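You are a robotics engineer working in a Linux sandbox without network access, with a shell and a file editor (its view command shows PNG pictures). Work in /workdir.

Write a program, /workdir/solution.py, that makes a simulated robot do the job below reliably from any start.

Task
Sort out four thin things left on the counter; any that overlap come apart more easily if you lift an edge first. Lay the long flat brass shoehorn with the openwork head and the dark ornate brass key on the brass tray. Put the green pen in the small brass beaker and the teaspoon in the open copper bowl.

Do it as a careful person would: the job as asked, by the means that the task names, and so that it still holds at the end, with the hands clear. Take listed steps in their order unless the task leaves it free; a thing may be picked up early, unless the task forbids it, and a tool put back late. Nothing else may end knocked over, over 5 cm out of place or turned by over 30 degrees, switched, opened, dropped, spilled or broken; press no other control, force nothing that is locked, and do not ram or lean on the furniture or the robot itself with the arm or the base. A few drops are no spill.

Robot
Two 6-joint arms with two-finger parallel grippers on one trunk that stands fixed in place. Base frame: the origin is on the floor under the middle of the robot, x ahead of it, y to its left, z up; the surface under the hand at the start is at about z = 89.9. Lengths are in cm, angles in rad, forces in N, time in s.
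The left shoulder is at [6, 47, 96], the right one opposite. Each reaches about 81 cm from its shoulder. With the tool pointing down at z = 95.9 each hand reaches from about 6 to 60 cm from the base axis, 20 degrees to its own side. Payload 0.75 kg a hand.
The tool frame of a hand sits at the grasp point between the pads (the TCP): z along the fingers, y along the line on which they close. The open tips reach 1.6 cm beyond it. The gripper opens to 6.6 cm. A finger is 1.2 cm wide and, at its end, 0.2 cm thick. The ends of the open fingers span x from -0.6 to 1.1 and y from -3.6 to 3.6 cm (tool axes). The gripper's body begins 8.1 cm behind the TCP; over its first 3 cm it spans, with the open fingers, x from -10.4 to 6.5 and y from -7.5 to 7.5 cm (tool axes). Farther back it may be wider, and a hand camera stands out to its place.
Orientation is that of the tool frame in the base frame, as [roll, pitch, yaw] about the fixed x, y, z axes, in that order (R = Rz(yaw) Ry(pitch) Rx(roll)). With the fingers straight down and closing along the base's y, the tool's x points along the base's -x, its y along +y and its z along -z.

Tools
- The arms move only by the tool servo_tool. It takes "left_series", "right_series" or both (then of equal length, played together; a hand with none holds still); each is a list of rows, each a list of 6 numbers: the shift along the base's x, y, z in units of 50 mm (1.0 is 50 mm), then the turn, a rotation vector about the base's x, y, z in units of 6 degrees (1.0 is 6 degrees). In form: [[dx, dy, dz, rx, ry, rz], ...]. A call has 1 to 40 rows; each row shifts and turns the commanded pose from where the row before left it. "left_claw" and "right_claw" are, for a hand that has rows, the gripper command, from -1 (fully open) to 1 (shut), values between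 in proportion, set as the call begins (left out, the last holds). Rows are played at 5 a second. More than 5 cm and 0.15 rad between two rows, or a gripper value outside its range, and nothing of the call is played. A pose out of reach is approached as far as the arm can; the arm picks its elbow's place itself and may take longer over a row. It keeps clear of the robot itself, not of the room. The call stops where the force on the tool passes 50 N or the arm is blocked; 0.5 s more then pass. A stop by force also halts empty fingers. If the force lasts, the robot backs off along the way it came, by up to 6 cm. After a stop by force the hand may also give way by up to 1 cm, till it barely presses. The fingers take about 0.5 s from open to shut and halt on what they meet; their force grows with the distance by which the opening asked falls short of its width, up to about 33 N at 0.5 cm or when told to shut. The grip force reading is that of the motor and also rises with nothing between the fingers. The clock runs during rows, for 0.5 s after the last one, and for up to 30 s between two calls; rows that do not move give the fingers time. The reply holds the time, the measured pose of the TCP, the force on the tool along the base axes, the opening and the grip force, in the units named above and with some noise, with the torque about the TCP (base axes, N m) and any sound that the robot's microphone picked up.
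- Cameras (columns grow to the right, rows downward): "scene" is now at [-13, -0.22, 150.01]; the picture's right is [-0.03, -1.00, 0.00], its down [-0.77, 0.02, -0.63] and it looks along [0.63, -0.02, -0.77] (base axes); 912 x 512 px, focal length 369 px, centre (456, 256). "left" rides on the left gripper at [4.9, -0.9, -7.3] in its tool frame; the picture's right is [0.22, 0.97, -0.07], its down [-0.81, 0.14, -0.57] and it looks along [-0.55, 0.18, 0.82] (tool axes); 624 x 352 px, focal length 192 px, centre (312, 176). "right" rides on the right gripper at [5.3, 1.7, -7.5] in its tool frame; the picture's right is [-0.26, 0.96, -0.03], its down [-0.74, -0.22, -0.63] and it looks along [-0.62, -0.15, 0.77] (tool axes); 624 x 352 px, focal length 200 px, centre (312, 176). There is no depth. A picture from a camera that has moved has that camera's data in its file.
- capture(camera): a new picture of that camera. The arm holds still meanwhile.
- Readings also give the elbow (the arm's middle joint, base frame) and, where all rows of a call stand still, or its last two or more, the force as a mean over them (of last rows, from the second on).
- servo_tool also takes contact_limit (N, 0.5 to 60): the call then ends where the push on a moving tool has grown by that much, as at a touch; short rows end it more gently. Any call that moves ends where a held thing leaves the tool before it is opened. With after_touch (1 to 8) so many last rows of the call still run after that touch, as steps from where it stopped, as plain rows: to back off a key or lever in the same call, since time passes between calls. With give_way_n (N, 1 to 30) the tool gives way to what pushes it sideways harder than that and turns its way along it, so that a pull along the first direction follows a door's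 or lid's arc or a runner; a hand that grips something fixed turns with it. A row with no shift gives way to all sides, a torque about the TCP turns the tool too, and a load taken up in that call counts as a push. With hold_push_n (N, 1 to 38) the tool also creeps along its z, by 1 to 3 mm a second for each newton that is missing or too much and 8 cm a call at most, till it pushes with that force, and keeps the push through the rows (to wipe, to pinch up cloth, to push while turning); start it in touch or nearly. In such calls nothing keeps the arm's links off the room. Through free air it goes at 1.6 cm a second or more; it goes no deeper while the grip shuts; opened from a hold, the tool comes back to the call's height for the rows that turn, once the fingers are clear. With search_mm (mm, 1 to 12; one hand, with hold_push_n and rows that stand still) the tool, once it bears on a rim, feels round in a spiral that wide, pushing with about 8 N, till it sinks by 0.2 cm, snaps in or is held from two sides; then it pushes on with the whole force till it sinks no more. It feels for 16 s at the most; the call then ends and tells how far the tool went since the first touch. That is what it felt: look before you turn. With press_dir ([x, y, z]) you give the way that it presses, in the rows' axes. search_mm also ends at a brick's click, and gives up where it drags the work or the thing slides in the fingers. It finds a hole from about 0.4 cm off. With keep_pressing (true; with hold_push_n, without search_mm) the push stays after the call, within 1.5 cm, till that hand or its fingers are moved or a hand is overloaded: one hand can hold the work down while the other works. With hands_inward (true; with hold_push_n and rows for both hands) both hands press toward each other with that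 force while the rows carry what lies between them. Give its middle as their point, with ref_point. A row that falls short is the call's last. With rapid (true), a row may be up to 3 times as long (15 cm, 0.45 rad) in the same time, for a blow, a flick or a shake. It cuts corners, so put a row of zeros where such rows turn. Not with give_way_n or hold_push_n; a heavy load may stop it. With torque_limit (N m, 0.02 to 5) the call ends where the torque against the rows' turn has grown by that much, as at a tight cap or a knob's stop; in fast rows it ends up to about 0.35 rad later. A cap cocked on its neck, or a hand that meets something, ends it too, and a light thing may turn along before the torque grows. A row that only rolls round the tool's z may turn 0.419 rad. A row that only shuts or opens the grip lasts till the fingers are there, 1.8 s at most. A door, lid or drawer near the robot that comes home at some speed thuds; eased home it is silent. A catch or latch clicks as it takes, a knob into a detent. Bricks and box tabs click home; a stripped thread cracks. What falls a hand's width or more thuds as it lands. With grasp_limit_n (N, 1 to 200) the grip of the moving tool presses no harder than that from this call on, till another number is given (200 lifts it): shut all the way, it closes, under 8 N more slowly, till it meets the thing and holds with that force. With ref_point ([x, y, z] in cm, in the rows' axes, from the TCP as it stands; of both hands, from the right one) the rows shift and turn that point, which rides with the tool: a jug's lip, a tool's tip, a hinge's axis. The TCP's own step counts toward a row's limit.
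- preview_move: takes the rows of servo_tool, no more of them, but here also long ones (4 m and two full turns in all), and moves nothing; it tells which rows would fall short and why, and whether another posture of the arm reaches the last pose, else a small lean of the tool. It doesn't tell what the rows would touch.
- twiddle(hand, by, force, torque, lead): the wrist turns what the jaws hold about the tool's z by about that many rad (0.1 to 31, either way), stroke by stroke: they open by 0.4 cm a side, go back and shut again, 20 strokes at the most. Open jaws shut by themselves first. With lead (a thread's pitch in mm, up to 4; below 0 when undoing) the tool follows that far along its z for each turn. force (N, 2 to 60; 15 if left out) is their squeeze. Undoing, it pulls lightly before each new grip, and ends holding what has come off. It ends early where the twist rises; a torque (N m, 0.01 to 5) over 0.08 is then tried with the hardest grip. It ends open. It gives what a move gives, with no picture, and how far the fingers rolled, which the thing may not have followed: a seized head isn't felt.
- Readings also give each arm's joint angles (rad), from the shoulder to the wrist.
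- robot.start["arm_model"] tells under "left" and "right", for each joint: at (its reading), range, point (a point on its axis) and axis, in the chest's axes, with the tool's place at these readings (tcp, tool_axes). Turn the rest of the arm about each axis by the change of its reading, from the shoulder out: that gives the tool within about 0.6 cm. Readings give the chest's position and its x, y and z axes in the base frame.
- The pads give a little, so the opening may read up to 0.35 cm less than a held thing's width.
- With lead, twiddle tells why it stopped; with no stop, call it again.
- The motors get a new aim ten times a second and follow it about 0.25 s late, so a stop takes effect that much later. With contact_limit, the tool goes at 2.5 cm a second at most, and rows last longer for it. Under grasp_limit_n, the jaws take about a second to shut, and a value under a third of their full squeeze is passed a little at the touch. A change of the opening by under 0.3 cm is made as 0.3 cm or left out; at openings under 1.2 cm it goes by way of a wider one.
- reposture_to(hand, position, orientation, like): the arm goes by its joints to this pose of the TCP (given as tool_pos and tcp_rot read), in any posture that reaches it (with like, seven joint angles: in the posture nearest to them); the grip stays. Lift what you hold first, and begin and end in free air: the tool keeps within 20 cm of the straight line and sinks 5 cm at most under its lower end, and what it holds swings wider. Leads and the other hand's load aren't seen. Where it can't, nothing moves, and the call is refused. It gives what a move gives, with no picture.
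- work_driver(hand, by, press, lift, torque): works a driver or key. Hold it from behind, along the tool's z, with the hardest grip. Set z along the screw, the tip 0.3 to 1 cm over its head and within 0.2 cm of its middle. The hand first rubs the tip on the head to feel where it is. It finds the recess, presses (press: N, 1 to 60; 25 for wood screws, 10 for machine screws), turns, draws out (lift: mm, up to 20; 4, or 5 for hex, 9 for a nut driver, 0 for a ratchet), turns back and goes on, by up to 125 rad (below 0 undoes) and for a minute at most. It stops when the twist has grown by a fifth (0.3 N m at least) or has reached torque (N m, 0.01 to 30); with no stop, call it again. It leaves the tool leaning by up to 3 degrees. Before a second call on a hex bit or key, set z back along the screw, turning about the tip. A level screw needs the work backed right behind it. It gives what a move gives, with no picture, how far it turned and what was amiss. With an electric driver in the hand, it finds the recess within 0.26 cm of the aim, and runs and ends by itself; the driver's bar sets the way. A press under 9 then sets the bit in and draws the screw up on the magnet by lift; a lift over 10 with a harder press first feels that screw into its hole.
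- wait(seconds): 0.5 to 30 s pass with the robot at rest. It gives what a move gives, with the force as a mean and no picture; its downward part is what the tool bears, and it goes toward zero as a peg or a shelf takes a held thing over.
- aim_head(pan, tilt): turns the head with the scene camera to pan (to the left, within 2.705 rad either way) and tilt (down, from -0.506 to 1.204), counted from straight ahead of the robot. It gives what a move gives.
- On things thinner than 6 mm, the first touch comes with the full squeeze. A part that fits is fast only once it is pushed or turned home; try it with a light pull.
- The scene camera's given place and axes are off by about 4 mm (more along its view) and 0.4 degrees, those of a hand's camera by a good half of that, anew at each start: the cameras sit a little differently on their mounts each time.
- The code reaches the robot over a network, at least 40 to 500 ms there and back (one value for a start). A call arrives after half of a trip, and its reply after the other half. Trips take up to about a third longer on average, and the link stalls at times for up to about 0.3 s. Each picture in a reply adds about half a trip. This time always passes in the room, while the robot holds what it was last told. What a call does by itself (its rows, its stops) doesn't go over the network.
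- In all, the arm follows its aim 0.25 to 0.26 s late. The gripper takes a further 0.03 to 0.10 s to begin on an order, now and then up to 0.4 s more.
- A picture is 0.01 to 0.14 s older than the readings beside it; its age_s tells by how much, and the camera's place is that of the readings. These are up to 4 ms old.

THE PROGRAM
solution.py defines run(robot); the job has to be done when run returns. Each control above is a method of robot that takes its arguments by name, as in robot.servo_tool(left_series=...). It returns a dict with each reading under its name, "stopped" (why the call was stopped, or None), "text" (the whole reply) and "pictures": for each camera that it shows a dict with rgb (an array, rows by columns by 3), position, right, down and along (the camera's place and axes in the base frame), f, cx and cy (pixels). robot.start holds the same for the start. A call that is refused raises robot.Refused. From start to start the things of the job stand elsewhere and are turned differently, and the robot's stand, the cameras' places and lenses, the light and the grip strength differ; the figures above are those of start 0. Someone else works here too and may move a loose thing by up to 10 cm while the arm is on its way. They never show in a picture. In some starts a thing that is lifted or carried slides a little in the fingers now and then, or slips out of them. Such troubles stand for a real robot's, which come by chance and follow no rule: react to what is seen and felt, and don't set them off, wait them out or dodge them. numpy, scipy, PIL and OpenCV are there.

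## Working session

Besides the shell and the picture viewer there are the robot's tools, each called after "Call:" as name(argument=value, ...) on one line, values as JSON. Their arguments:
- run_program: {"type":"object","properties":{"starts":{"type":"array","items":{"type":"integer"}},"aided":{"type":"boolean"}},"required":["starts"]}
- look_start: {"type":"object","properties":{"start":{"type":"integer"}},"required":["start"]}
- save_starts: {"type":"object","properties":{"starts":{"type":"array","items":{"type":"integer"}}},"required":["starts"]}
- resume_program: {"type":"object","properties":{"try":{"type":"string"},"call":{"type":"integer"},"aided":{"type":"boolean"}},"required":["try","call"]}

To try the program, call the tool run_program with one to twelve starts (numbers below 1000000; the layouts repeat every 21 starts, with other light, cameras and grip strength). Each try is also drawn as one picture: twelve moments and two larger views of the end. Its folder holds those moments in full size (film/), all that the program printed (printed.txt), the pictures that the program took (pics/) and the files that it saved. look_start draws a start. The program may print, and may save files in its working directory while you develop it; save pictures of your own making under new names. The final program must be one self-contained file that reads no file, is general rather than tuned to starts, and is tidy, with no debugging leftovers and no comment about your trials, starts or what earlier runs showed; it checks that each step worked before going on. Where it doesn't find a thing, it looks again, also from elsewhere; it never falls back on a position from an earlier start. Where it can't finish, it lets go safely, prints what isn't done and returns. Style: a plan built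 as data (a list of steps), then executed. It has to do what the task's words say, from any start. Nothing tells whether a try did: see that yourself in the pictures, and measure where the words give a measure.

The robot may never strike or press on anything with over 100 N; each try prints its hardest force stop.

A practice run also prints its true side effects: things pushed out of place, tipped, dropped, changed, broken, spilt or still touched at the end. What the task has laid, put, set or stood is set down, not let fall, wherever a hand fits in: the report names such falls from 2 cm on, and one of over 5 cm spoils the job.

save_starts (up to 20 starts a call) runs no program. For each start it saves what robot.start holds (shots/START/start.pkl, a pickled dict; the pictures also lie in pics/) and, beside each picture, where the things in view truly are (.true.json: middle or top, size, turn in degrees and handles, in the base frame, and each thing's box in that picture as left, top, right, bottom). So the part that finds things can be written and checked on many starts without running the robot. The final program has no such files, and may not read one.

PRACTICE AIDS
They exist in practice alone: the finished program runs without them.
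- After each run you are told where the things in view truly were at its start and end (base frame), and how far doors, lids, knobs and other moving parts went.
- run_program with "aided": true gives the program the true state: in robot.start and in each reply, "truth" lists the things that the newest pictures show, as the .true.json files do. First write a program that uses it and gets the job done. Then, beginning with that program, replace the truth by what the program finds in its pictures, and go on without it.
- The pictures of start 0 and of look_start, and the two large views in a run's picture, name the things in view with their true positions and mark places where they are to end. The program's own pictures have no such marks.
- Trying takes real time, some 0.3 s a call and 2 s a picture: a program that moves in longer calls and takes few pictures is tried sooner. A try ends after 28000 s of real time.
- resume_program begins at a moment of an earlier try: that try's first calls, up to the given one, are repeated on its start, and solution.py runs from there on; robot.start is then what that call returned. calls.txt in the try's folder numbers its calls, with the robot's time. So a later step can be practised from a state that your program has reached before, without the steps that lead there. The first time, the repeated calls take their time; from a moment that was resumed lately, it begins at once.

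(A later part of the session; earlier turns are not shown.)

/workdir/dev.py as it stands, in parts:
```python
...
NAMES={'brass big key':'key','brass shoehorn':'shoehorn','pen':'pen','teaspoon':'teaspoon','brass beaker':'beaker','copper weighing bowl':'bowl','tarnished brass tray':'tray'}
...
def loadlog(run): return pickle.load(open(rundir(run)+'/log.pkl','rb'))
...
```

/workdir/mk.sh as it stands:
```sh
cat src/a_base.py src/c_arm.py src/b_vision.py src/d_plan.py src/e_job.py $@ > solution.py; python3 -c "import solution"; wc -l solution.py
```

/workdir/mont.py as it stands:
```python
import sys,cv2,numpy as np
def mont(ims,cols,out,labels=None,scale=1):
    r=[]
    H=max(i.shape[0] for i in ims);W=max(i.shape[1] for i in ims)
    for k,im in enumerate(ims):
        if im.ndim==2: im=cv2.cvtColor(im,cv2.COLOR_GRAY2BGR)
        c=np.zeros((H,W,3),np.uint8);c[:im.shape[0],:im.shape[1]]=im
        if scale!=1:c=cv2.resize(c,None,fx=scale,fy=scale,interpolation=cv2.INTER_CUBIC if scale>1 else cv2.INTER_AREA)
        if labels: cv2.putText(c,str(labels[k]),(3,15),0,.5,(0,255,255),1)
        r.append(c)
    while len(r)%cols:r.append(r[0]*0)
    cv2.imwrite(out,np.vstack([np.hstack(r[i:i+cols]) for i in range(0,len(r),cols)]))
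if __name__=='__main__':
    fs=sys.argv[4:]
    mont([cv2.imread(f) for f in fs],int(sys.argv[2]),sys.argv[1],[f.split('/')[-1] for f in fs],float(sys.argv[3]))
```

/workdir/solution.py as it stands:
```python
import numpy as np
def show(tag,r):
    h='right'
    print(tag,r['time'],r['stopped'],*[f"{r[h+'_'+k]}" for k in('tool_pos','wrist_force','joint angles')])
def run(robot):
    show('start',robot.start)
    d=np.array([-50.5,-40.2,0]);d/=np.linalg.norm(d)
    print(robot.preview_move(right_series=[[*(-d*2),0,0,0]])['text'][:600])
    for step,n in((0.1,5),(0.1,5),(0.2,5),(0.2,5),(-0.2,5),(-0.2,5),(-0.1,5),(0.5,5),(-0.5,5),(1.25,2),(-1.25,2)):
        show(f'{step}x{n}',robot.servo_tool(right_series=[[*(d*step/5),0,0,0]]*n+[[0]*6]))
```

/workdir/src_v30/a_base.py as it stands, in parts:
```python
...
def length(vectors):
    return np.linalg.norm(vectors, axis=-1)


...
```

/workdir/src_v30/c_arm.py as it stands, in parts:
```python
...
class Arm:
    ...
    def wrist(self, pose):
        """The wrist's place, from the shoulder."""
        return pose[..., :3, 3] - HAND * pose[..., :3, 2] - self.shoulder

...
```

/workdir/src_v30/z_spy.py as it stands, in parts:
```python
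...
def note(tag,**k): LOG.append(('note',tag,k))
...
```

```bash
cd /workdir && sh mk.sh && cat > t51.py <<'E'
from dev import *
import glob,pickle,re
import solution as S
class R: pass
for d in sorted(glob.glob('runs/02[2-5]_*/log.pkl')+glob.glob('runs/031_*/log.pkl')):
    L=pickle.load(open(d,'rb'));out=[]
    rb=R();rb.start=L[0][2]
    if d.startswith('runs/022_start155'): print(rb.start['arm_model']['right']['range'],rb.start['arm_model']['right']['point'])
    for h in('left','right'):
        a=S.Arm(rb,h);c=a.command.copy();rec=[];stops=0;tag=''
        for name,k,r in L:
            if name=='note' and k[0]=='>': tag=k
            if name=='servo_tool' and h+'_series' in k:
                mx=0
                for row in k[h+'_series']:
                    c[:3,3]+=5*np.array(row[:3]);c[:3,:3]=Rot.from_rotvec(6*np.array(row[3:]),degrees=True).as_matrix()@c[:3,:3]
                    mx=max(mx,S.length(a.wrist(c)))
                a.reading=r
                rec.append((S.length(a.wrist(c)),S.length(a.wrist(a.pose)),r[h+'_joint angles'][3],mx,stops,r['time'],tag))
                if r['stopped'] or any(float(w)>.5 for w in re.findall(r"short by ([\d.]+) cm",r['text'])): c=a.pose;stops+=1
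        m=min(rec,key=lambda x:x[2])
        out.append(f"{h[0]} cmd {m[0]:.1f} meas {m[1]:.1f} q {m[2]:.2f} st{m[4]} t{m[5]:.0f} {m[6]:11s} maxcmd {max(x[3] for x in rec):.1f} maxend {max(x[0] for x in rec):.1f}")
    print(d[5:17],*out,sep=' | ')
E
python t51.py
```

```text
1162 solution.py
[[-3.05433, 3.05433], [-1.81514, 1.22173], [0.0, 0.0], [0.03491, 3.10669], [-3.05433, 3.05433], [-1.8326, 2.19911], [-3.05433, 3.05433]] [[6.0, -47.0, -4.8], [6.0, -47.0, 0.0], [6.0, -47.0, 0.0], [8.73, -43.88, 30.3], [21.08, -29.76, 37.21], [27.26, -22.69, 40.66], [27.2, -22.76, 30.18]]
022_start155 | l cmd 59.9 meas 59.8 q 0.52 st0 t296 >line_up    maxcmd 59.9 maxend 59.9 | r cmd 59.0 meas 58.8 q 0.69 st0 t411 >take       maxcmd 59.0 maxend 59.0
022_start22/ | l cmd 59.1 meas 59.6 q 0.56 st0 t717 >bring      maxcmd 59.1 maxend 59.1 | r cmd 59.5 meas 59.8 q 0.52 st2 t476 >park       maxcmd 59.5 maxend 59.5
022_start37/ | l cmd 57.9 meas 58.2 q 0.76 st0 t253 >park       maxcmd 57.9 maxend 57.9 | r cmd 60.3 meas 59.8 q 0.50 st0 t470 >bring      maxcmd 60.3 maxend 60.3
023_start22/ | l cmd 55.3 meas 55.6 q 1.00 st0 t248 >bring      maxcmd 58.4 maxend 55.3 | r cmd 59.1 meas 59.0 q 0.66 st0 t318 >bring      maxcmd 60.3 maxend 59.1
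023_start32/ | l cmd 56.8 meas 56.8 q 0.90 st0 t203 >line_up    maxcmd 59.7 maxend 56.8 | r cmd 59.9 meas 59.9 q 0.50 st0 t248 >sight      maxcmd 60.1 maxend 59.9
023_start35/ | l cmd 58.7 meas 59.2 q 0.62 st0 t268 >bring      maxcmd 60.2 maxend 58.7 | r cmd 58.5 meas 58.5 q 0.72 st0 t83 >bring      maxcmd 58.5 maxend 58.5
023_start43/ | l cmd 56.2 meas 56.8 q 0.91 st1 t261 >bring      maxcmd 56.2 maxend 56.2 | r cmd 60.3 meas 60.6 q 0.23 st0 t323 >bring      maxcmd 60.3 maxend 60.3
023_start48/ | l cmd 58.1 meas 58.1 q 0.77 st0 t491 >park       maxcmd 59.3 maxend 58.1 | r cmd 60.1 meas 59.9 q 0.50 st0 t416 >has_moved  maxcmd 60.3 maxend 60.1
023_start58/ | l cmd 58.7 meas 58.7 q 0.69 st0 t420 >bring      maxcmd 60.3 maxend 58.7 | r cmd 58.9 meas 59.2 q 0.63 st0 t92 >bring      maxcmd 60.1 maxend 58.9
024_start189 | l cmd 55.7 meas 56.0 q 0.98 st0 t199 >bring      maxcmd 60.1 maxend 55.9 | r cmd 58.8 meas 59.0 q 0.65 st0 t97 >park       maxcmd 60.0 maxend 58.8
024_start190 | l cmd 55.2 meas 55.8 q 0.99 st0 t328 >bring      maxcmd 58.8 maxend 55.2 | r cmd 59.6 meas 60.3 q 0.38 st1 t416 >let_go     maxcmd 60.1 maxend 59.6
024_start191 | l cmd 59.8 meas 59.2 q 0.62 st0 t358 >park       maxcmd 59.8 maxend 59.8 | r cmd 59.2 meas 59.4 q 0.60 st1 t98 >park       maxcmd 60.1 maxend 59.2
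024_start192 | l cmd 57.8 meas 57.8 q 0.81 st0 t194 >bring      maxcmd 60.0 maxend 57.8 | r cmd 59.4 meas 59.0 q 0.65 st0 t248 >sight      maxcmd 60.1 maxend 59.4
024_start193 | l cmd 60.0 meas 60.4 q 0.34 st0 t354 >bring      maxcmd 60.1 maxend 60.1 | r cmd 59.5 meas 59.1 q 0.64 st0 t93 >bring      maxcmd 60.1 maxend 59.5
024_start194 | l cmd 57.9 meas 58.0 q 0.78 st0 t174 >take       maxcmd 60.1 maxend 57.9 | r cmd 59.5 meas 59.7 q 0.55 st0 t259 >sight      maxcmd 60.1 maxend 59.9
024_start195 | l cmd 55.7 meas 56.1 q 0.97 st0 t195 >bring      maxcmd 59.3 maxend 55.7 | r cmd 59.3 meas 59.1 q 0.64 st0 t268 >bring      maxcmd 60.1 maxend 59.3
024_start196 | l cmd 59.3 meas 59.7 q 0.54 st0 t270 >bring      maxcmd 60.1 maxend 59.3 | r cmd 59.4 meas 59.2 q 0.62 st0 t82 >bring      maxcmd 60.1 maxend 59.4
024_start197 | l cmd 59.9 meas 60.3 q 0.41 st0 t195 >bring      maxcmd 60.1 maxend 59.9 | r cmd 59.3 meas 59.1 q 0.64 st0 t278 >bring      maxcmd 60.1 maxend 59.3
024_start198 | l cmd 59.3 meas 58.6 q 0.71 st0 t148 >take       maxcmd 60.1 maxend 59.3 | r cmd 59.9 meas 59.9 q 0.51 st0 t224 >bring      maxcmd 60.1 maxend 59.9
024_start199 | l cmd 59.1 meas 58.5 q 0.72 st0 t319 >bring      maxcmd 60.1 maxend 59.1 | r cmd 58.9 meas 58.8 q 0.68 st0 t113 >park       maxcmd 60.0 maxend 58.9
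024_start205 | l cmd 60.3 meas 59.9 q 0.49 st0 t337 >bring      maxcmd 60.7 maxend 60.3 | r cmd 58.4 meas 58.7 q 0.70 st1 t92 >park       maxcmd 60.1 maxend 58.4
025_start190 | l cmd 55.4 meas 55.9 q 0.99 st0 t261 >line_up    maxcmd 58.8 maxend 55.4 | r cmd 59.8 meas 59.6 q 0.56 st0 t338 >bring      maxcmd 60.1 maxend 59.8
025_start191 | l cmd 58.8 meas 58.8 q 0.69 st0 t280 >take       maxcmd 60.1 maxend 59.0 | r cmd 57.9 meas 58.0 q 0.78 st0 t89 >bring      maxcmd 60.1 maxend 58.2
025_start195 | l cmd 55.1 meas 55.8 q 0.99 st0 t270 >bring      maxcmd 58.9 maxend 55.1 | r cmd 59.3 meas 59.6 q 0.56 st1 t341 >bring      maxcmd 60.0 maxend 59.3
025_start74/ | l cmd 56.9 meas 57.1 q 0.88 st0 t260 >line_up    maxcmd 59.7 maxend 56.9 | r cmd 60.0 meas 59.7 q 0.53 st0 t442 >has_moved  maxcmd 60.1 maxend 60.0
025_start75/ | l cmd 54.6 meas 54.8 q 1.08 st0 t208 >bring      maxcmd 58.2 maxend 54.6 | r cmd 59.5 meas 59.6 q 0.56 st0 t288 >bring      maxcmd 60.1 maxend 59.5
025_start76/ | l cmd 58.7 meas 58.7 q 0.69 st0 t288 >bring      maxcmd 60.1 maxend 58.7 | r cmd 58.8 meas 58.6 q 0.71 st0 t87 >bring      maxcmd 58.8 maxend 58.8
025_start77/ | l cmd 59.2 meas 59.9 q 0.50 st0 t363 >bring      maxcmd 60.2 maxend 59.2 | r cmd 58.3 meas 58.2 q 0.76 st0 t84 >bring      maxcmd 58.3 maxend 58.3
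025_start78/ | l cmd 59.0 meas 58.6 q 0.72 st0 t189 >take       maxcmd 60.1 maxend 59.0 | r cmd 59.7 meas 59.7 q 0.54 st0 t351 >bring      maxcmd 60.1 maxend 59.7
025_start79/ | l cmd 59.0 meas 58.8 q 0.68 st0 t273 >bring      maxcmd 60.1 maxend 59.0 | r cmd 58.0 meas 58.0 q 0.78 st0 t80 >bring      maxcmd 60.1 maxend 58.0
025_start80/ | l cmd 58.3 meas 58.2 q 0.75 st0 t238 >bring      maxcmd 59.4 maxend 58.3 | r cmd 59.2 meas 59.0 q 0.65 st0 t300 >sight      maxcmd 60.1 maxend 59.2
025_start81/ | l cmd 58.4 meas 58.7 q 0.70 st0 t196 >take       maxcmd 60.1 maxend 58.4 | r cmd 58.2 meas 58.0 q 0.77 st0 t281 >take       maxcmd 60.1 maxend 58.2
025_start82/ | l cmd 58.7 meas 58.8 q 0.69 st0 t184 >sight      maxcmd 60.1 maxend 58.8 | r cmd 59.4 meas 59.2 q 0.63 st0 t289 >bring      maxcmd 60.1 maxend 59.4
031_start220 | l cmd 58.6 meas 60.5 q 0.27 st3 t561 >bring      maxcmd 60.1 maxend 58.6 | r cmd 58.8 meas 59.1 q 0.65 st2 t294 >park       maxcmd 60.0 maxend 58.8
031_start228 | l cmd 57.6 meas 57.5 q 0.84 st0 t205 >take       maxcmd 60.1 maxend 57.6 | r cmd 59.9 meas 59.8 q 0.53 st0 t302 >sight      maxcmd 60.1 maxend 59.9
031_start260 | l cmd 58.9 meas 59.4 q 0.59 st0 t225 >bring      maxcmd 60.1 maxend 58.9 | r cmd 59.0 meas 59.5 q 0.57 st0 t97 >bring      maxcmd 59.8 maxend 59.0
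```

```bash
cd /workdir && cat > src/z_probe.py <<'E'


# ================= development only: compares the tracked command with the robot's
_follow=Arm.follow
def _probe(arm):
    w=arm.wrist(arm.command);s=length(w);d=w/s*(66-s)
    t=arm.robot._r.preview_move(**{arm.side+'_series':[[*(d/5).tolist(),0,0,0]]})['text']
    m=re.findall(r"short by ([\d.]+) cm",t)
    note('=probe',side=arm.side,span=s,short=float(m[0]) if m else None,text=t,time=arm.reading['time'],sag=arm.sag,q=arm.reading[arm.side+'_joint angles'][3],z=arm.height)
def _f(arm,*a,**k):
    try: _follow(arm,*a,**k)
    finally: _probe(arm)
Arm.follow=_f
E
sh mk.sh src/z_spy.py src/z_probe.py
```

```text
1224 solution.py
```

Call:
run_program(starts=[220], aided=true)

```text
start 220: the program ran to its end; ended at 854 s after 757 calls; force stops 0; side effects: none; picture: runs/034_start220/film.png
truly, at the start (base frame, cm): brass big key middle [38.2, -15.1, 90.4], turned -91.0 degrees; tarnished brass tray middle [56.8, -17.5, 90.9], turned -91.0 degrees; teaspoon middle [45.2, -1.7, 90.8], turned -91.0 degrees; copper weighing bowl middle [57.3, 3.4, 92.6], turned 59.0 degrees; brass shoehorn middle [38.9, -2.8, 90.4], turned -11.0 degrees; pen middle [33.7, 25.6, 90.6], turned -140.0 degrees; brass beaker middle [57.3, 25.2, 93.9], turned 54.0 degrees
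truly, at the end (base frame, cm): brass big key middle [39.2, -6.4, 90.4], turned -125.0 degrees; tarnished brass tray middle [56.8, -17.4, 90.9], turned -91.0 degrees; teaspoon middle [58.8, 4.8, 93.8], turned -145.0 degrees; copper weighing bowl middle [57.3, 3.4, 92.6], turned 59.0 degrees; brass shoehorn middle [56.8, -17.3, 91.0], turned -31.0 degrees; pen middle [56.4, 27.0, 97.2], turned -72.0 degrees; brass beaker middle [57.3, 25.1, 93.9], turned 54.0 degrees; mug middle [60.1, -56.5, 94.9], turned 109.0 degrees; guarantee card middle [58.5, -35.0, 90.3], turned -1.0 degrees; steel teapot lid middle [58.8, -71.5, 101.4], turned 29.0 degrees; coin middle [52.6, 71.1, 90.2], turned -91.0 degrees; steel teapot middle [58.7, -71.5, 95.6], turned 29.0 degrees; coin middle [56.6, 71.6, 90.2], turned 89.0 degrees; top right unit drawer middle [46.6, -64.3, 78.0], slid to 0.0 (shut 0.0, open 47.5)
truly, parts that move: top right unit drawer slides from 0 (shut) to 475 (open) mm: 0 at the start, 0 to 0 on the way, 0 at the end; card reader enter key slides from 0 (shut) to 2 (open) mm: -0 at the start, -0 to -0 on the way, -0 at the end; counter kettle bail turns from 0 (shut) to 70 (open) degrees: 0 at the start, 0 to 0 on the way, 0 at the end; right stock cupboard door turns from 0 (shut) to 108 (open) degrees: 0 at the start, 0 to 0 on the way, 0 at the end; left hot plate heat dial turns from 210 (shut) to 0 (open) degrees: 210 at the start, 210 to 210 on the way, 210 at the end; shop scale tare button slides from 0 (shut) to 2 (open) mm: -0 at the start, -0 to -0 on the way, -0 at the end; left stock cupboard door turns from 0 (shut) to 108 (open) degrees: 0 at the start, 0 to 0 on the way, 0 at the end; counter pressure cooker yoke turns from 0 (shut) to 70 (open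) degrees: 0 at the start, 0 to 0 on the way, 0 at the end
The key: stopped in row 3 (right hand): the held thing left the tool; the commanded pose is now the measured one
The key: stopped in row 5 (right hand): the held thing left the tool; the commanded pose is now the measured one
The key: stopped in row 5 (right hand): the held thing left the tool; the commanded pose is now the measured one
The key: stopped in row 4 (right hand): the held thing left the tool; the commanded pose is now the measured one
The key: stopped in row 4 (right hand): the held thing left the tool; the commanded pose is now the measured one
The key: stopped in row 5 (right hand): the held thing left the tool; the commanded pose is now the measured one
The key: stopped in row 4 (right hand): the held thing left the tool; the commanded pose is now the measured one
The key: stopped in row 5 (right hand): the held thing left the tool; the commanded pose is now the measured one
The key: stopped in row 8 (right hand): the held thing left the tool; the commanded pose is now the measured one
The pen: stopped in row 4 (left hand): the held thing left the tool; the commanded pose is now the measured one
Done: shoehorn to the tray
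Not done: key to the tray
Done: pen to the beaker
Done: teaspoon to the bowl
```

```bash
cd /workdir && python rep.py 34.220 | cut -c1-200; python - <<'E'
from dev import *
L=loadlog('34.220');n=-1;last={}
for name,k,r in L:
    if name=='note' and k=='=probe':
        if r['short']!=last.get(r['side']): print(r['time'],r['side'],f"span {r['span']:.1f} short {r['short']} sag {r['sag']:.1f} q {r['q']} z {r['z']}")
        last[r['side']]=r['short']
    if name=='servo_tool' and r['stopped']: print('   stop',r['time'])
E
```

```text
== 34.220
4.5 left span 44.9 short 10.2 sag -0.3 q 1.646 z 114.27
9.2 right span 44.9 short 10.1 sag -0.2 q 1.651 z 114.21
23.9 left span 49.7 short 5.2 sag -0.3 q 1.443 z 96.87
28.2 left span 49.3 short 5.1 sag -0.7 q 1.457 z 95.0
35.2 left span 48.4 short 5.0 sag -0.7 q 1.51 z 92.8
38.0 left span 48.2 short 5.1 sag -0.7 q 1.525 z 92.16
39.3 left span 48.1 short 5.0 sag -0.7 q 1.527 z 91.88
42.0 left span 47.9 short 5.1 sag -1.3 q 1.534 z 91.87
44.0 left span 47.9 short 5.2 sag 1.2 q 1.541 z 94.2
48.3 left span 50.2 short 5.3 sag 1.3 q 1.408 z 100.69
52.9 left span 46.1 short 10.6 sag -0.1 q 1.6 z 115.49
66.8 right span 56.0 short 5.4 sag -0.1 q 0.988 z 101.9
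71.2 right span 55.0 short 5.3 sag -0.2 q 1.072 z 95.14
73.7 right span 55.0 short 5.4 sag -0.4 q 1.084 z 94.19
75.0 right span 54.8 short 5.2 sag -0.4 q 1.098 z 93.76
85.4 right span 54.3 short 5.3 sag -0.6 q 1.127 z 92.15
86.8 right span 54.1 short 5.2 sag -0.8 q 1.131 z 92.1
93.3 right span 54.0 short 5.3 sag 2.3 q 1.148 z 93.28
95.3 right span 54.0 short 5.4 sag 2.4 q 1.148 z 95.02
100.0 right span 58.1 short 5.5 sag 2.4 q 0.763 z 96.13
105.1 right span 57.4 short 5.3 sag 2.5 q 0.848 z 93.61
113.4 right span 57.2 short 5.4 sag 2.7 q 0.876 z 94.84
121.7 right span 46.7 short 10.7 sag 0.0 q 1.564 z 115.99
134.9 right span 51.4 short 5.2 sag -0.4 q 1.337 z 102.24
138.7 right span 49.0 short 4.9 sag -0.6 q 1.484 z 95.45
140.9 right span 48.7 short 4.8 sag -0.6 q 1.492 z 94.06
142.2 right span 48.5 short 4.9 sag -0.6 q 1.506 z 93.63
145.4 right span 48.4 short 4.8 sag -0.5 q 1.517 z 93.22
148.1 right span 48.3 short 4.9 sag -0.6 q 1.522 z 92.69
149.5 right span 48.1 short 4.8 sag -0.6 q 1.531 z 92.41
152.2 right span 47.9 short 4.9 sag -0.7 q 1.538 z 91.92
161.8 right span 47.6 short 5.0 sag 1.4 q 1.559 z 94.81
   stop 163.9
163.9 right span 48.0 short 5.4 sag 0.0 q 1.508 z 96.34
168.2 right span 48.0 short 5.5 sag 1.4 q 1.51 z 98.42
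172.5 right span 50.5 short 5.6 sag 1.4 q 1.361 z 105.18
176.4 right span 46.1 short 10.7 sag 0.2 q 1.595 z 115.2
190.2 right span 52.1 short 5.7 sag -0.5 q 1.265 z 102.56
193.9 right span 48.8 short 5.6 sag -0.9 q 1.459 z 95.77
196.4 right span 48.0 short 5.5 sag -0.8 q 1.503 z 94.02
203.7 right span 47.5 short 5.4 sag -0.9 q 1.531 z 92.85
   stop 216.0
216.0 right span 47.1 short 5.5 sag 0.0 q 1.553 z 94.24
224.3 right span 49.6 short 5.6 sag 1.4 q 1.407 z 103.04
228.9 right span 46.1 short 10.7 sag 0.4 q 1.597 z 114.92
242.8 right span 51.7 short 5.6 sag -0.3 q 1.304 z 102.61
246.5 right span 49.3 short 5.5 sag -0.6 q 1.44 z 95.5
248.9 right span 48.4 short 5.4 sag -0.7 q 1.484 z 94.08
251.7 right span 48.1 short 5.3 sag -0.7 q 1.497 z 93.39
253.5 right span 48.2 short 5.4 sag -0.6 q 1.501 z 93.29
257.5 right span 47.9 short 5.3 sag -0.7 q 1.517 z 92.43
259.1 right span 47.8 short 5.4 sag -0.6 q 1.52 z 92.12
   stop 268.9
268.9 right span 47.4 short 5.5 sag 0.0 q 1.538 z 94.23
277.0 right span 49.9 short 5.6 sag 1.4 q 1.407 z 103.0
282.0 right span 46.1 short 11.0 sag -0.0 q 1.578 z 115.43
295.5 right span 53.9 short 5.6 sag -0.3 q 1.147 z 102.16
299.2 right span 50.6 short 5.4 sag -0.9 q 1.347 z 95.7
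301.6 right span 49.7 short 5.5 sag -0.5 q 1.412 z 93.81
304.4 right span 49.5 short 5.4 sag -0.8 q 1.421 z 93.48
307.6 right span 49.5 short 5.3 sag -0.7 q 1.421 z 93.06
309.0 right span 49.4 short 5.4 sag -0.8 q 1.424 z 92.78
313.0 right span 49.1 short 5.3 sag -0.8 q 1.449 z 91.92
320.6 right span 48.9 short 5.4 sag 1.5 q 1.461 z 93.89
   stop 322.8
326.8 right span 48.9 short 5.6 sag 1.4 q 1.461 z 96.93
331.1 right span 51.3 short 5.7 sag 1.4 q 1.312 z 103.73
335.6 right span 46.1 short 10.8 sag 0.1 q 1.587 z 115.36
350.0 right span 51.6 short 5.7 sag -0.5 q 1.292 z 102.4
353.8 right span 49.3 short 5.5 sag -0.9 q 1.433 z 95.78
360.9 right span 48.2 short 5.4 sag -0.7 q 1.497 z 93.27
363.6 right span 48.0 short 5.5 sag -0.9 q 1.503 z 92.86
365.1 right span 47.9 short 5.4 sag -0.9 q 1.51 z 92.56
367.8 right span 47.7 short 5.5 sag -0.9 q 1.517 z 91.96
369.1 right span 47.6 short 5.4 sag -1.1 q 1.518 z 91.87
375.2 right span 47.4 short 5.5 sag 1.1 q 1.534 z 94.25
   stop 379.6
379.6 right span 48.6 short 5.4 sag 0.0 q 1.477 z 96.66
383.5 right span 48.6 short 5.5 sag 1.4 q 1.475 z 98.76
387.8 right span 51.2 short 5.6 sag 1.4 q 1.319 z 105.53
393.2 right span 46.1 short 10.9 sag 0.2 q 1.581 z 115.23
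408.1 right span 52.5 short 5.6 sag -0.3 q 1.236 z 102.41
411.9 right span 49.4 short 5.5 sag -0.7 q 1.433 z 95.54
421.6 right span 48.2 short 5.4 sag -0.9 q 1.494 z 92.91
422.9 right span 48.1 short 5.5 sag -0.9 q 1.501 z 92.6
427.0 right span 47.8 short 5.4 sag -1.1 q 1.513 z 91.9
433.2 right span 47.6 short 5.5 sag 1.2 q 1.518 z 94.23
435.2 right span 47.6 short 5.6 sag 1.4 q 1.52 z 94.7
   stop 437.7
437.7 right span 48.7 short 5.4 sag 0.0 q 1.47 z 96.34
441.6 right span 48.7 short 5.5 sag 1.3 q 1.468 z 98.54
445.9 right span 51.2 short 5.7 sag 1.4 q 1.318 z 105.09
451.4 right span 46.2 short 11.1 sag 0.1 q 1.573 z 115.37
466.3 right span 54.0 short 5.6 sag -0.4 q 1.14 z 102.44
469.9 right span 51.6 short 5.5 sag -1.0 q 1.297 z 95.96
472.3 right span 50.9 short 5.4 sag -1.1 q 1.342 z 94.32
481.1 right span 50.2 short 5.3 sag -0.9 q 1.382 z 92.45
482.4 right span 50.1 short 5.4 sag -1.0 q 1.388 z 92.21
484.1 right span 50.0 short 5.3 sag -1.0 q 1.395 z 91.94
491.8 right span 49.8 short 5.5 sag 1.2 q 1.405 z 94.24
493.7 right span 49.8 short 5.4 sag 1.3 q 1.405 z 94.74
   stop 496.5
500.6 right span 50.4 short 5.5 sag 1.4 q 1.37 z 97.93
504.9 right span 52.8 short 5.7 sag 1.5 q 1.218 z 104.6
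510.4 right span 46.2 short 11.3 sag -0.1 q 1.566 z 115.68
525.8 right span 55.1 short 5.6 sag -0.4 q 1.051 z 102.37
529.5 right span 52.9 short 5.5 sag -1.0 q 1.213 z 95.93
533.2 right span 52.0 short 5.4 sag -0.9 q 1.276 z 93.7
534.6 right span 51.9 short 5.5 sag -0.9 q 1.281 z 93.41
544.4 right span 51.1 short 5.6 sag -1.2 q 1.321 z 91.93
545.7 right span 51.0 short 5.5 sag -1.5 q 1.323 z 91.92
552.5 right span 51.0 short 5.6 sag 1.5 q 1.328 z 94.68
   stop 555.2
555.2 right span 51.9 short 5.5 sag 0.0 q 1.281 z 96.19
564.0 right span 54.2 short 5.6 sag 1.6 q 1.119 z 105.09
569.4 right span 46.3 short 11.1 sag 0.0 q 1.571 z 115.59
584.5 right span 57.5 short 5.4 sag -0.5 q 0.866 z 102.35
588.3 right span 54.4 short 5.2 sag 0.4 q 1.117 z 94.52
593.5 right span 54.0 short 5.3 sag 0.4 q 1.154 z 93.42
598.9 right span 53.5 short 5.2 sag 0.0 q 1.187 z 92.42
601.6 right span 53.4 short 5.1 sag -0.2 q 1.201 z 92.0
603.1 right span 53.3 short 5.2 sag -0.4 q 1.203 z 91.95
610.7 right span 53.1 short 5.4 sag 1.9 q 1.215 z 93.51
612.6 right span 53.1 short 5.3 sag 2.1 q 1.21 z 94.83
   stop 615.9
615.9 right span 53.6 short 5.6 sag 0.0 q 1.169 z 96.38
624.2 right span 55.8 short 5.8 sag 1.3 q 0.976 z 105.56
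628.8 right span 46.0 short 11.2 sag -0.5 q 1.567 z 115.76
643.0 left span 45.3 short 5.3 sag 0.2 q 1.663 z 101.43
646.5 left span 41.1 short 5.4 sag -0.1 q 1.852 z 95.01
648.8 left span 40.8 short 5.2 sag -0.3 q 1.861 z 94.15
650.1 left span 40.5 short 5.3 sag -0.2 q 1.874 z 93.6
653.3 left span 40.4 short 5.2 sag -0.3 q 1.878 z 93.17
657.4 left span 39.9 short 5.3 sag -0.3 q 1.897 z 92.32
658.7 left span 39.8 short 5.2 sag -0.2 q 1.904 z 91.94
660.1 left span 39.7 short 5.3 sag -0.5 q 1.906 z 91.87
661.4 left span 39.6 short 5.2 sag -0.8 q 1.906 z 91.87
666.1 left span 39.6 short 5.3 sag 0.8 q 1.913 z 94.53
   stop 668.7
668.7 left span 42.9 short 5.5 sag 0.0 q 1.766 z 100.61
675.0 left span 46.5 short 5.7 sag 0.8 q 1.585 z 109.21
679.5 left span 45.6 short 10.3 sag 0.3 q 1.621 z 114.51
693.9 left span 45.8 short 5.5 sag 0.0 q 1.625 z 102.1
699.9 left span 40.9 short 5.3 sag -0.4 q 1.847 z 94.03
701.2 left span 40.7 short 5.4 sag -0.5 q 1.855 z 93.68
702.5 left span 40.6 short 5.3 sag -0.5 q 1.861 z 93.42
704.3 left span 40.6 short 5.4 sag -0.4 q 1.862 z 93.35
705.7 left span 40.6 short 5.3 sag -0.4 q 1.866 z 92.98
713.8 left span 39.7 short 5.4 sag -1.1 q 1.895 z 91.9
718.6 left span 39.7 short 5.3 sag 0.7 q 1.909 z 94.7
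730.2 left span 54.3 short 6.1 sag 0.3 q 1.056 z 110.63
741.3 left span 51.7 short 6.3 sag 1.0 q 1.244 z 109.11
743.6 left span 51.1 short 6.1 sag -0.2 q 1.285 z 107.76
746.0 left span 50.7 short 6.2 sag -0.1 q 1.311 z 105.23
748.1 left span 50.2 short 6.1 sag -0.2 q 1.346 z 103.09
773.1 left span 46.5 short 10.6 sag 0.2 q 1.566 z 115.71
791.5 left span 57.3 short 5.8 sag 0.4 q 0.831 z 101.42
795.3 left span 57.3 short 5.7 sag 0.0 q 0.841 z 95.02
797.4 left span 57.2 short 5.8 sag -0.0 q 0.841 z 94.07
798.8 left span 57.0 short 5.7 sag 0.1 q 0.857 z 93.61
806.0 left span 56.5 short 5.6 sag 0.0 q 0.908 z 92.05
808.7 left span 56.3 short 5.7 sag -0.6 q 0.93 z 92.05
813.5 left span 56.3 short 5.6 sag 2.7 q 0.939 z 92.7
815.4 left span 56.3 short 5.7 sag 2.9 q 0.941 z 94.75
822.3 left span 59.4 short 5.5 sag 2.9 q 0.585 z 103.63
841.6 left span 57.2 short 5.4 sag 3.1 q 0.876 z 98.03
847.7 left span 56.3 short 5.5 sag 2.7 q 0.96 z 106.13
853.2 left span 47.3 short 10.7 sag 0.1 q 1.534 z 116.61Traceback (most recent call last):
  File "/workdir/rep.py", line 41, in <module>
    for r in ([a] if '.' in a else [a+'.'+d.split('start')[1] for d in sorted(glob.glob('runs/%03d_*'%int(a)))]): rep(r)
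                                                                                                                  ~~~^^^
  File "/workdir/rep.py", line 18, in rep
    if k[0]=='=' and k not in('=find_close','=find_held'): fs.append('%s%s%.2f'%('' if k in('=find_around','=find_on_tray') else ' '+r['name'][:2],{'=find':'','=find_on_tray':'T','=find_in_vessel':'V','=find_around':'A'}[k],r['score']))
                                                           ^^^^^^^^^
AttributeError: 'dict' object has no attribute 'append'
```

```bash
cd /workdir && cat > t52.py <<'E'
from dev import *
import sys
for run in sys.argv[1:]:
    L=loadlog(run);n=-1;on=False
    for name,k,r in L:
        if name=='note':
            if k=='<straddle': on=True;it=r['args'][0];rt=r['route'];print('--',it,rt['side'],'flip',np.sign(rt['grasp'][0,0]),'lean',round(np.degrees(np.arcsin(rt['grasp'][0,2]))));c=0;print('    ',prev)
            continue
        n+=1
        if name!='servo_tool': continue
        h='left' if 'left_series' in k else 'right'
        prev=(n,r['time'],r[h+'_tool_pos'],'F',r[h+'_wrist_force'][2],'w',r[h+'_gripper_width'],'g',r[h+'_grasp_force'])
        if on:
            print('    ',prev,[(t['centre'],t['yaw'],t['tilt']) for t in r.get('truth',[]) if NAMES.get(t['name'])==it],'STOP' if r['stopped'] else '')
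            c+=1
            if r['stopped'] or c>3: on=False
E
python t52.py 34.220
```

```text
-- shoehorn right flip 1.0 lean -7
     (39, 88.1, [38.52, -4.1, 92.11], 'F', 17.7, 'w', 2.8, 'g', 0.1)
     (41, 91.0, [38.07, -3.8, 92.07], 'F', 13.5, 'w', 0.72, 'g', 21.4) [([38.4, -2.5, 90.4], -12.0, 90)] 
     (43, 93.3, [38.2, -3.83, 93.28], 'F', -4.8, 'w', 0.72, 'g', 21.1) [([38.6, -2.5, 91.6], -12.0, 91)] 
     (44, 95.3, [38.27, -3.79, 95.02], 'F', -2.6, 'w', 0.72, 'g', 21.2) [([38.6, -2.5, 93.4], -12.0, 92)] 
     (46, 100.0, [55.25, -18.52, 96.13], 'F', 5.0, 'w', 0.72, 'g', 21.2) [([56.0, -17.5, 94.6], -29.0, 86)] 
-- key right flip -1.0 lean 0
     (77, 154.9, [37.48, -14.85, 91.9], 'F', 19.7, 'w', 2.5, 'g', 0.0)
     (79, 157.5, [37.42, -14.53, 91.9], 'F', 16.3, 'w', 1.0, 'g', 20.9) [([38.2, -14.5, 90.4], -98.0, 89)] 
     (81, 159.8, [37.37, -14.57, 94.16], 'F', -2.0, 'w', 0.97, 'g', 21.9) [([38.1, -14.4, 92.1], -98.0, 70)] 
     (82, 161.8, [37.32, -14.64, 94.81], 'F', -2.6, 'w', 0.97, 'g', 20.8) [([38.0, -14.5, 92.7], -99.0, 64)] 
     (84, 163.9, [39.12, -14.62, 96.34], 'F', 5.0, 'w', 0.0, 'g', 17.2) [([37.5, -14.7, 90.4], -102.0, 89)] STOP
-- key right flip -1.0 lean 0
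     (107, 210.6, [36.93, -14.54, 91.89], 'F', 18.1, 'w', 2.45, 'g', 0.0)
     (109, 213.1, [36.98, -14.32, 91.89], 'F', 14.1, 'w', 0.95, 'g', 20.5) [([37.6, -14.3, 90.4], -108.0, 89)] 
     (111, 216.0, [37.23, -14.41, 94.24], 'F', 1.9, 'w', 0.0, 'g', 16.4) [([38.1, -14.7, 90.4], -110.0, 89)] STOP
-- key right flip -1.0 lean 0
     (134, 263.1, [37.55, -14.43, 91.89], 'F', 18.0, 'w', 2.48, 'g', 0.1)
     (136, 265.7, [37.63, -14.15, 91.87], 'F', 16.2, 'w', 0.95, 'g', 20.3) [([38.2, -14.2, 90.4], -116.0, 89)] 
     (138, 268.9, [37.59, -14.2, 94.23], 'F', 2.6, 'w', 0.0, 'g', 16.9) [([38.8, -13.3, 90.4], -101.0, 89)] STOP
-- key right flip -1.0 lean 0
     (161, 315.8, [38.29, -13.12, 91.9], 'F', 18.8, 'w', 2.45, 'g', 0.1)
     (163, 318.3, [38.38, -12.8, 91.88], 'F', 17.8, 'w', 0.95, 'g', 20.5) [([39.0, -12.8, 90.4], -107.0, 89)] 
     (165, 320.6, [38.34, -12.92, 93.89], 'F', -5.3, 'w', 0.95, 'g', 21.1) [([38.9, -12.8, 92.0], -109.0, 72)] 
     (166, 322.8, [38.36, -12.92, 94.82], 'F', 2.4, 'w', 0.0, 'g', 15.0) [([38.2, -14.9, 90.4], -136.0, 89)] STOP
-- key right flip -1.0 lean 0
     (189, 370.4, [37.71, -14.56, 91.87], 'F', 19.0, 'w', 2.67, 'g', 1.3)
     (191, 372.9, [37.66, -14.6, 91.87], 'F', 16.6, 'w', 0.95, 'g', 21.9) [([38.3, -14.7, 90.4], -141.0, 89)] 
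     (193, 375.2, [37.85, -14.53, 94.25], 'F', -1.6, 'w', 0.93, 'g', 21.5) [([38.4, -14.5, 92.3], -143.0, 68)] 
     (194, 377.2, [37.84, -14.49, 94.78], 'F', -4.5, 'w', 0.9, 'g', 20.7) [([38.4, -14.4, 92.8], -143.0, 63)] 
     (196, 379.6, [39.12, -14.36, 96.66], 'F', 4.6, 'w', 0.0, 'g', 16.2) [([36.8, -13.4, 90.4], -151.0, 89)] STOP
-- key right flip -1.0 lean 0
     (219, 428.4, [36.5, -13.11, 91.9], 'F', 19.1, 'w', 2.7, 'g', 2.0)
     (221, 430.9, [36.4, -13.07, 91.89], 'F', 11.7, 'w', 0.95, 'g', 20.5) [([36.9, -13.2, 90.4], -155.0, 89)] 
     (223, 433.2, [36.54, -12.93, 94.23], 'F', -0.1, 'w', 0.93, 'g', 21.0) [([37.0, -12.9, 92.3], -156.0, 68)] 
     (224, 435.2, [36.46, -12.95, 94.7], 'F', -7.2, 'w', 0.93, 'g', 21.0) [([37.0, -12.9, 92.7], -156.0, 64)] 
     (226, 437.7, [38.43, -12.93, 96.34], 'F', 2.3, 'w', 0.0, 'g', 16.7) [([37.9, -11.4, 90.4], -149.0, 89)] STOP
-- key right flip -1.0 lean 0
     (249, 486.8, [37.52, -11.14, 91.89], 'F', 19.0, 'w', 2.7, 'g', 2.2)
     (251, 489.4, [37.43, -11.04, 91.89], 'F', 10.9, 'w', 0.93, 'g', 20.7) [([37.9, -11.2, 90.4], -156.0, 89)] 
     (253, 491.8, [37.51, -10.87, 94.24], 'F', -2.8, 'w', 0.9, 'g', 21.0) [([38.0, -10.8, 92.3], -157.0, 68)] 
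     (254, 493.7, [37.47, -10.82, 94.74], 'F', -5.7, 'w', 0.9, 'g', 21.6) [([37.9, -10.7, 92.7], -157.0, 64)] 
     (256, 496.5, [39.2, -11.16, 95.83], 'F', 3.4, 'w', 0.0, 'g', 16.1) [([38.2, -9.9, 90.4], -145.0, 89)] STOP
-- key right flip -1.0 lean 0
     (279, 545.7, [37.81, -9.57, 91.92], 'F', 15.7, 'w', 2.65, 'g', 1.7)
     (281, 548.3, [37.77, -9.55, 91.9], 'F', 13.9, 'w', 0.97, 'g', 20.5) [([38.3, -9.8, 90.4], -152.0, 89)] 
     (283, 550.6, [37.87, -9.48, 94.16], 'F', -0.4, 'w', 0.95, 'g', 21.2) [([38.4, -9.5, 92.2], -153.0, 70)] 
     (284, 552.5, [37.84, -9.55, 94.68], 'F', -9.2, 'w', 0.95, 'g', 20.9) [([38.4, -9.6, 92.6], -153.0, 65)] 
     (286, 555.2, [40.13, -10.0, 96.19], 'F', 2.0, 'w', 0.0, 'g', 16.2) [([38.7, -8.0, 90.4], -139.0, 89)] STOP
-- key right flip -1.0 lean 0
     (310, 605.9, [38.34, -7.78, 91.95], 'F', 17.0, 'w', 2.67, 'g', 2.4)
     (312, 608.4, [38.28, -7.75, 91.94], 'F', 8.9, 'w', 0.95, 'g', 21.0) [([38.8, -7.9, 90.4], -144.0, 89)] 
     (314, 610.7, [38.32, -7.64, 93.51], 'F', -7.7, 'w', 0.95, 'g', 21.0) [([38.8, -7.7, 91.7], -146.0, 75)] 
     (315, 612.6, [38.33, -7.51, 94.83], 'F', -9.6, 'w', 0.93, 'g', 21.2) [([38.8, -7.4, 92.8], -146.0, 63)] 
     (317, 615.9, [41.8, -9.28, 96.38], 'F', -0.5, 'w', 0.0, 'g', 16.1) [([39.2, -6.4, 90.4], -125.0, 89)] STOP
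-- pen left flip 1.0 lean 7
     (339, 661.4, [35.96, 27.1, 91.87], 'F', 20.5, 'w', 3.08, 'g', 2.5)
     (341, 663.8, [35.8, 27.27, 91.85], 'F', 20.9, 'w', 1.1, 'g', 21.2) [([33.7, 25.6, 90.6], -140.0, 1)] 
     (343, 666.1, [36.13, 26.97, 94.53], 'F', -0.4, 'w', 1.1, 'g', 20.7) [([34.2, 25.2, 93.2], -140.0, 6)] 
     (345, 668.7, [36.09, 26.92, 100.61], 'F', 1.0, 'w', 0.0, 'g', 16.2) [([35.1, 25.8, 90.7], -136.0, 54)] STOP
-- pen left flip 1.0 lean 7
     (367, 713.8, [37.23, 27.67, 91.9], 'F', 22.1, 'w', 3.08, 'g', 1.6)
     (369, 716.3, [37.0, 27.9, 91.86], 'F', 18.5, 'w', 0.88, 'g', 20.7) [([34.9, 26.0, 90.7], -135.0, 43)] 
     (371, 718.6, [37.21, 27.62, 94.7], 'F', -0.6, 'w', 0.88, 'g', 21.1) [([35.2, 25.7, 93.5], -136.0, 38)] 
     (373, 727.9, [53.63, 25.24, 110.55], 'F', -5.7, 'w', 0.88, 'g', 21.2) [([52.5, 22.4, 107.0], -135.0, 80)] 
     (374, 730.2, [57.45, 24.64, 110.63], 'F', 1.9, 'w', 0.88, 'g', 21.1) [([57.6, 21.1, 107.4], -87.0, 109)] 
-- teaspoon left flip 1.0 lean 14
     (413, 808.7, [44.56, 1.34, 92.05], 'F', 15.2, 'w', 2.65, 'g', 1.1)
     (415, 811.2, [44.48, 1.3, 91.93], 'F', 2.5, 'w', 0.62, 'g', 20.8) [([44.8, -1.6, 90.9], -87.0, 18)] 
     (417, 813.5, [44.53, 1.24, 92.7], 'F', 1.2, 'w', 0.65, 'g', 21.0) [([44.9, -1.7, 91.7], -87.0, 16)] 
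     (418, 815.4, [44.62, 1.31, 94.75], 'F', -5.9, 'w', 0.65, 'g', 21.1) [([45.0, -1.6, 93.8], -87.0, 18)] 
     (420, 822.3, [58.63, 5.72, 103.63], 'F', 7.5, 'w', 0.65, 'g', 21.2) [([57.7, 4.1, 101.3], -143.0, 56)] 
```

```bash
cd /workdir && sed -n 40,80p dev.py; python - <<'E'
from dev import *
L=loadlog('34.220');n=-1
for name,k,r in L:
    if name=='note':
        if k=='<survey' and n<100: print(n,r['level'],r['off'])
        continue
    n+=1
    if n==0: print([t for t in r['truth'] if 'key' in t['name']][:1])
E
grep -n capture runs/031_start220/calls.txt | head -20
```

```text
        if name=='note': tag=(k,r);continue
        if name=='start': start=r
        if 'time' in r: q=r
        for t in r.get('truth',[]):
            if t['name'] in NAMES: T[NAMES[t['name']]]=t
        for c,p in r['pictures'].items():
            p['rgb']=cv2.imdecode(p['rgb'],1)
            out.append(dict(run=run,tag=tag[0],info=tag[1],cam=c,pic=p,reading=q,truth=dict(T),start=start))
    return out

def rundir(run):
    run=str(run)
    if '.' in run: a,b=run.split('.');return f'runs/{int(a):03d}_start{b}'
    return glob.glob(f'runs/{int(run):03d}_*')[0]
def loadlog(run): return pickle.load(open(rundir(run)+'/log.pkl','rb'))
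def bright(p,g=.7): return (255*(p['rgb'][...,::-1]/255)**g).astype(np.uint8).copy()
class R_: pass
def startshot(s):
    d=pickle.load(open(f'shots/{s}/start.pkl','rb'));T={}
    for c in('left','right','scene'):
        T.update({NAMES[t['name']]:t for t in json.load(open(f'shots/{s}/pics/000_{c}.true.json'))['things'] if t['name'] in NAMES})
    return dict(run=f's{s}',tag='start',info={},cam='scene',pic=d['pictures']['scene'],reading=d,truth=T,start=d)
exec(''.join(open(f'src/{f}.py').read() for f in('a_base','c_arm','b_vision','d_plan')))
def mkarms(s):
    r=R_();r.start=s['start'];A={h:Arm(r,h) for h in('left','right')}
    for a in A.values():a.reading=s['reading']
    return A
def tpose(s,n,z=None):
    t=s['truth'][n]
    return shift(*t['centre'][:2],lev(s) if z is None else z)@turn('z',t['yaw']+{'shoehorn':-90,'key':90}.get(n,0))
def lev(s): return s['truth']['beaker']['foot_top_z'][0]
def mkview(s):
    v=View(s['pic']);A=mkarms(s)
    if s['cam']=='scene':
        for a in A.values(): v.hide_balls(*a.outline(a.pose,a.opening))
    else: v.hide_fingers(A[s['cam']])
    return v
def draw(im,v,n,pose,k=1,col=(255,255,0)):
    o=np.array([p[:3] for p in OUTLINES[n]],float);o=np.r_[o,o[::-1]*[1,-1,1]]
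    cv2.polylines(im,[np.int32((v.project(apply(pose,o))+.5)*k*16)],True,col,1,cv2.LINE_AA,4)
def wrap(a,m=360): return (a+m/2)%m-m/2
[{'name': 'brass big key', 'centre': [38.2, -15.1, 90.4], 'size': [5.1, 0.6, 11.6], 'yaw': -91.0, 'tilt': 89, 'foot_top_z': [90.0, 90.8]}]
4 90.0 [0. 0. 0.]
22 90.27000000000001 [0. 0. 0.]
60 90.27000000000001 [ 0.23 -0.17  0.  ]
90 90.27000000000001 [ 0.03 -0.3   0.  ]
4:4 10.6 s capture
22:22 49.9 s capture
24:24 63.7 s capture
25:25 64.6 s capture
27:27 68.0 s capture
30:30 71.4 s capture
40:40 82.3 s capture
42:42 84.9 s capture
45:45 88.7 s capture
48:48 94.3 s capture
49:49 94.6 s capture
53:53 100.2 s capture
54:54 101.1 s capture
60:60 112.4 s capture
62:62 125.9 s capture
63:63 126.4 s capture
65:65 129.5 s capture
69:69 133.7 s capture
78:78 143.2 s capture
80:80 145.5 s capture
```

```bash
cd /workdir && cat > t53.py <<'E'
from dev import *
import sys,glob,pickle
for d in sorted(glob.glob('runs/02[1-5]_*/log.pkl')+glob.glob('runs/031_*/log.pkl')):
    L=pickle.load(open(d,'rb'));on=False
    for name,k,r in L:
        if name=='note':
            if k=='<straddle' and r['args'][0]=='key': on=True;rt=r['route'];s=f"{d[5:17]} {rt['side'][0]} flip {np.sign(rt['grasp'][0,0]):+.0f} lean {round(np.degrees(np.arcsin(rt['grasp'][0,2]))):3d}";c=0
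            continue
        if name!='servo_tool' or not on: continue
        h=rt['side'];t=[t for t in r.get('truth',[]) if NAMES.get(t['name'])=='key']
        if not t: continue
        t=t[0]
        if c==0:
            a=np.radians(t['yaw']+90);R=Rot.from_euler('xyz',r[h+'_tcp_rot']).as_matrix()
            s+=f" g {r[h+'_grasp_force']:.0f} w {r[h+'_gripper_width']:.2f} |"
        s+=f" {t['tilt']}"+('X' if r['stopped'] else '')
        c+=1
        if r['stopped'] or len(k[h+'_series'])>8: on=False;print(s,r[h+'_gripper_width'])
E
python t53.py
```

```text
021_start117 r flip -1 lean   0 g 20 w 1.02 | 89 93 87 1.01
021_start155 r flip -1 lean   0 g 24 w 0.88 | 89 91 92 89 0.88
021_start166 r flip -1 lean   0 g 23 w 0.94 | 89 91 93 99 0.94
021_start174 r flip -1 lean   7 g 22 w 0.97 | 89 91 92 97 0.96
021_start185 r flip -1 lean   0 g 33 w 0.97 | 89 93 93 92 0.97
021_start24/ r flip -1 lean   0 g 20 w 0.98 | 89 91 91 101 0.94
021_start46/ r flip -1 lean   0 g 33 w 0.99 | 89 92 92 88 0.97
021_start49/ r flip -1 lean   7 g 28 w 0.88 | 89 84 70 89X 0.0
021_start49/ r flip -1 lean   7 g 28 w 0.94 | 89 92 93 99 99 98 95 89 89 89 89 89 6.6
022_start155 r flip -1 lean   0 g 24 w 0.92 | 89 91 92 90 0.92
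022_start22/ r flip -1 lean   7 g 33 w 0.86 | 89 89X 0.0
022_start22/ r flip -1 lean   7 g 33 w 0.98 | 89 103 104 103 0.13
022_start37/ r flip +1 lean   7 g 33 w 0.86 | 89 90 91 69 0.86
023_start22/ r flip -1 lean   0 g 33 w 0.86 | 89 100 101 103 0.18
023_start32/ r flip -1 lean   0 g 33 w 0.90 | 89 91 92 100 0.9
023_start35/ r flip -1 lean   0 g 33 w 0.90 | 89 91 92 95 0.9
023_start43/ r flip -1 lean   0 g 32 w 0.95 | 89 91 92 96 0.95
023_start48/ r flip -1 lean   7 g 33 w 0.90 | 89 91 91 97 0.88
023_start58/ r flip -1 lean   7 g 34 w 0.93 | 89 90 91 89X 0.0
023_start58/ r flip -1 lean   7 g 34 w 1.02 | 89 91 92 89X 0.0
023_start58/ r flip -1 lean   7 g 33 w 1.01 | 89 92 92 98 1.01
024_start189 r flip -1 lean   0 g 20 w 0.92 | 89 91 92 96 0.92
024_start190 r flip +1 lean   7 g 21 w 0.87 | 89 89X 0.0
024_start190 r flip +1 lean   7 g 22 w 0.86 | 89 89 89 69 0.85
024_start191 r flip -1 lean   7 g 34 w 0.86 | 89 89 89 98 0.86
024_start192 r flip -1 lean   0 g 30 w 0.85 | 89 90 92 101 0.85
024_start193 r flip -1 lean   0 g 30 w 0.93 | 89 91 92 88 0.93
024_start194 r flip -1 lean   7 g 21 w 1.01 | 89 91 92 98 1.01
024_start195 r flip -1 lean   7 g 32 w 0.88 | 89 91 92 97 0.88
024_start196 r flip -1 lean   7 g 26 w 0.89 | 89 90 91 98 0.89
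024_start197 r flip -1 lean   0 g 33 w 0.90 | 89 91 92 90 0.9
024_start198 l flip -1 lean   7 g 32 w 0.83 | 89 90 91 89 0.83
024_start198 r flip +1 lean  -7 g 31 w 0.86 | 89 89 87 76 0.83
024_start199 r flip -1 lean   0 g 22 w 1.02 | 89 91 91 93 1.02
024_start205 r flip -1 lean   7 g 24 w 1.08 | 89 91 95 0.99
025_start190 r flip -1 lean   0 g 22 w 0.95 | 89 102 103 94 0.2
025_start191 r flip -1 lean   7 g 33 w 0.86 | 90 91 92 101 0.86
025_start195 r flip -1 lean   7 g 32 w 0.90 | 89 92 92 98 0.85
025_start74/ r flip -1 lean   7 g 33 w 0.99 | 89 92 93 100 0.99
025_start75/ r flip -1 lean   0 g 33 w 0.84 | 89 92 92 97 0.84
025_start76/ r flip -1 lean   0 g 21 w 0.92 | 89 91 91 102 0.9
025_start77/ r flip -1 lean   0 g 33 w 0.95 | 89 91 91 95 0.95
025_start78/ r flip -1 lean   0 g 29 w 0.87 | 89 102 103 109 0.19
025_start79/ r flip -1 lean   7 g 33 w 0.98 | 89 90 92 96 0.98
025_start80/ r flip -1 lean   0 g 34 w 0.88 | 89 92 92 87 0.88
025_start81/ r flip -1 lean   0 g 28 w 0.86 | 89 91 92 103 0.86
025_start82/ r flip -1 lean   0 g 33 w 0.85 | 89 91 92 99 0.83
031_start220 r flip -1 lean   0 g 21 w 1.00 | 89 89X 0.0
031_start220 r flip -1 lean   0 g 22 w 0.97 | 89 67 89X 0.0
031_start220 r flip +1 lean   0 g 21 w 0.95 | 89 66 65 0.93
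031_start228 r flip -1 lean   0 g 33 w 0.91 | 89 92 92 86 0.91
031_start260 r flip -1 lean   0 g 33 w 0.89 | 89 92 93 90 0.89
```

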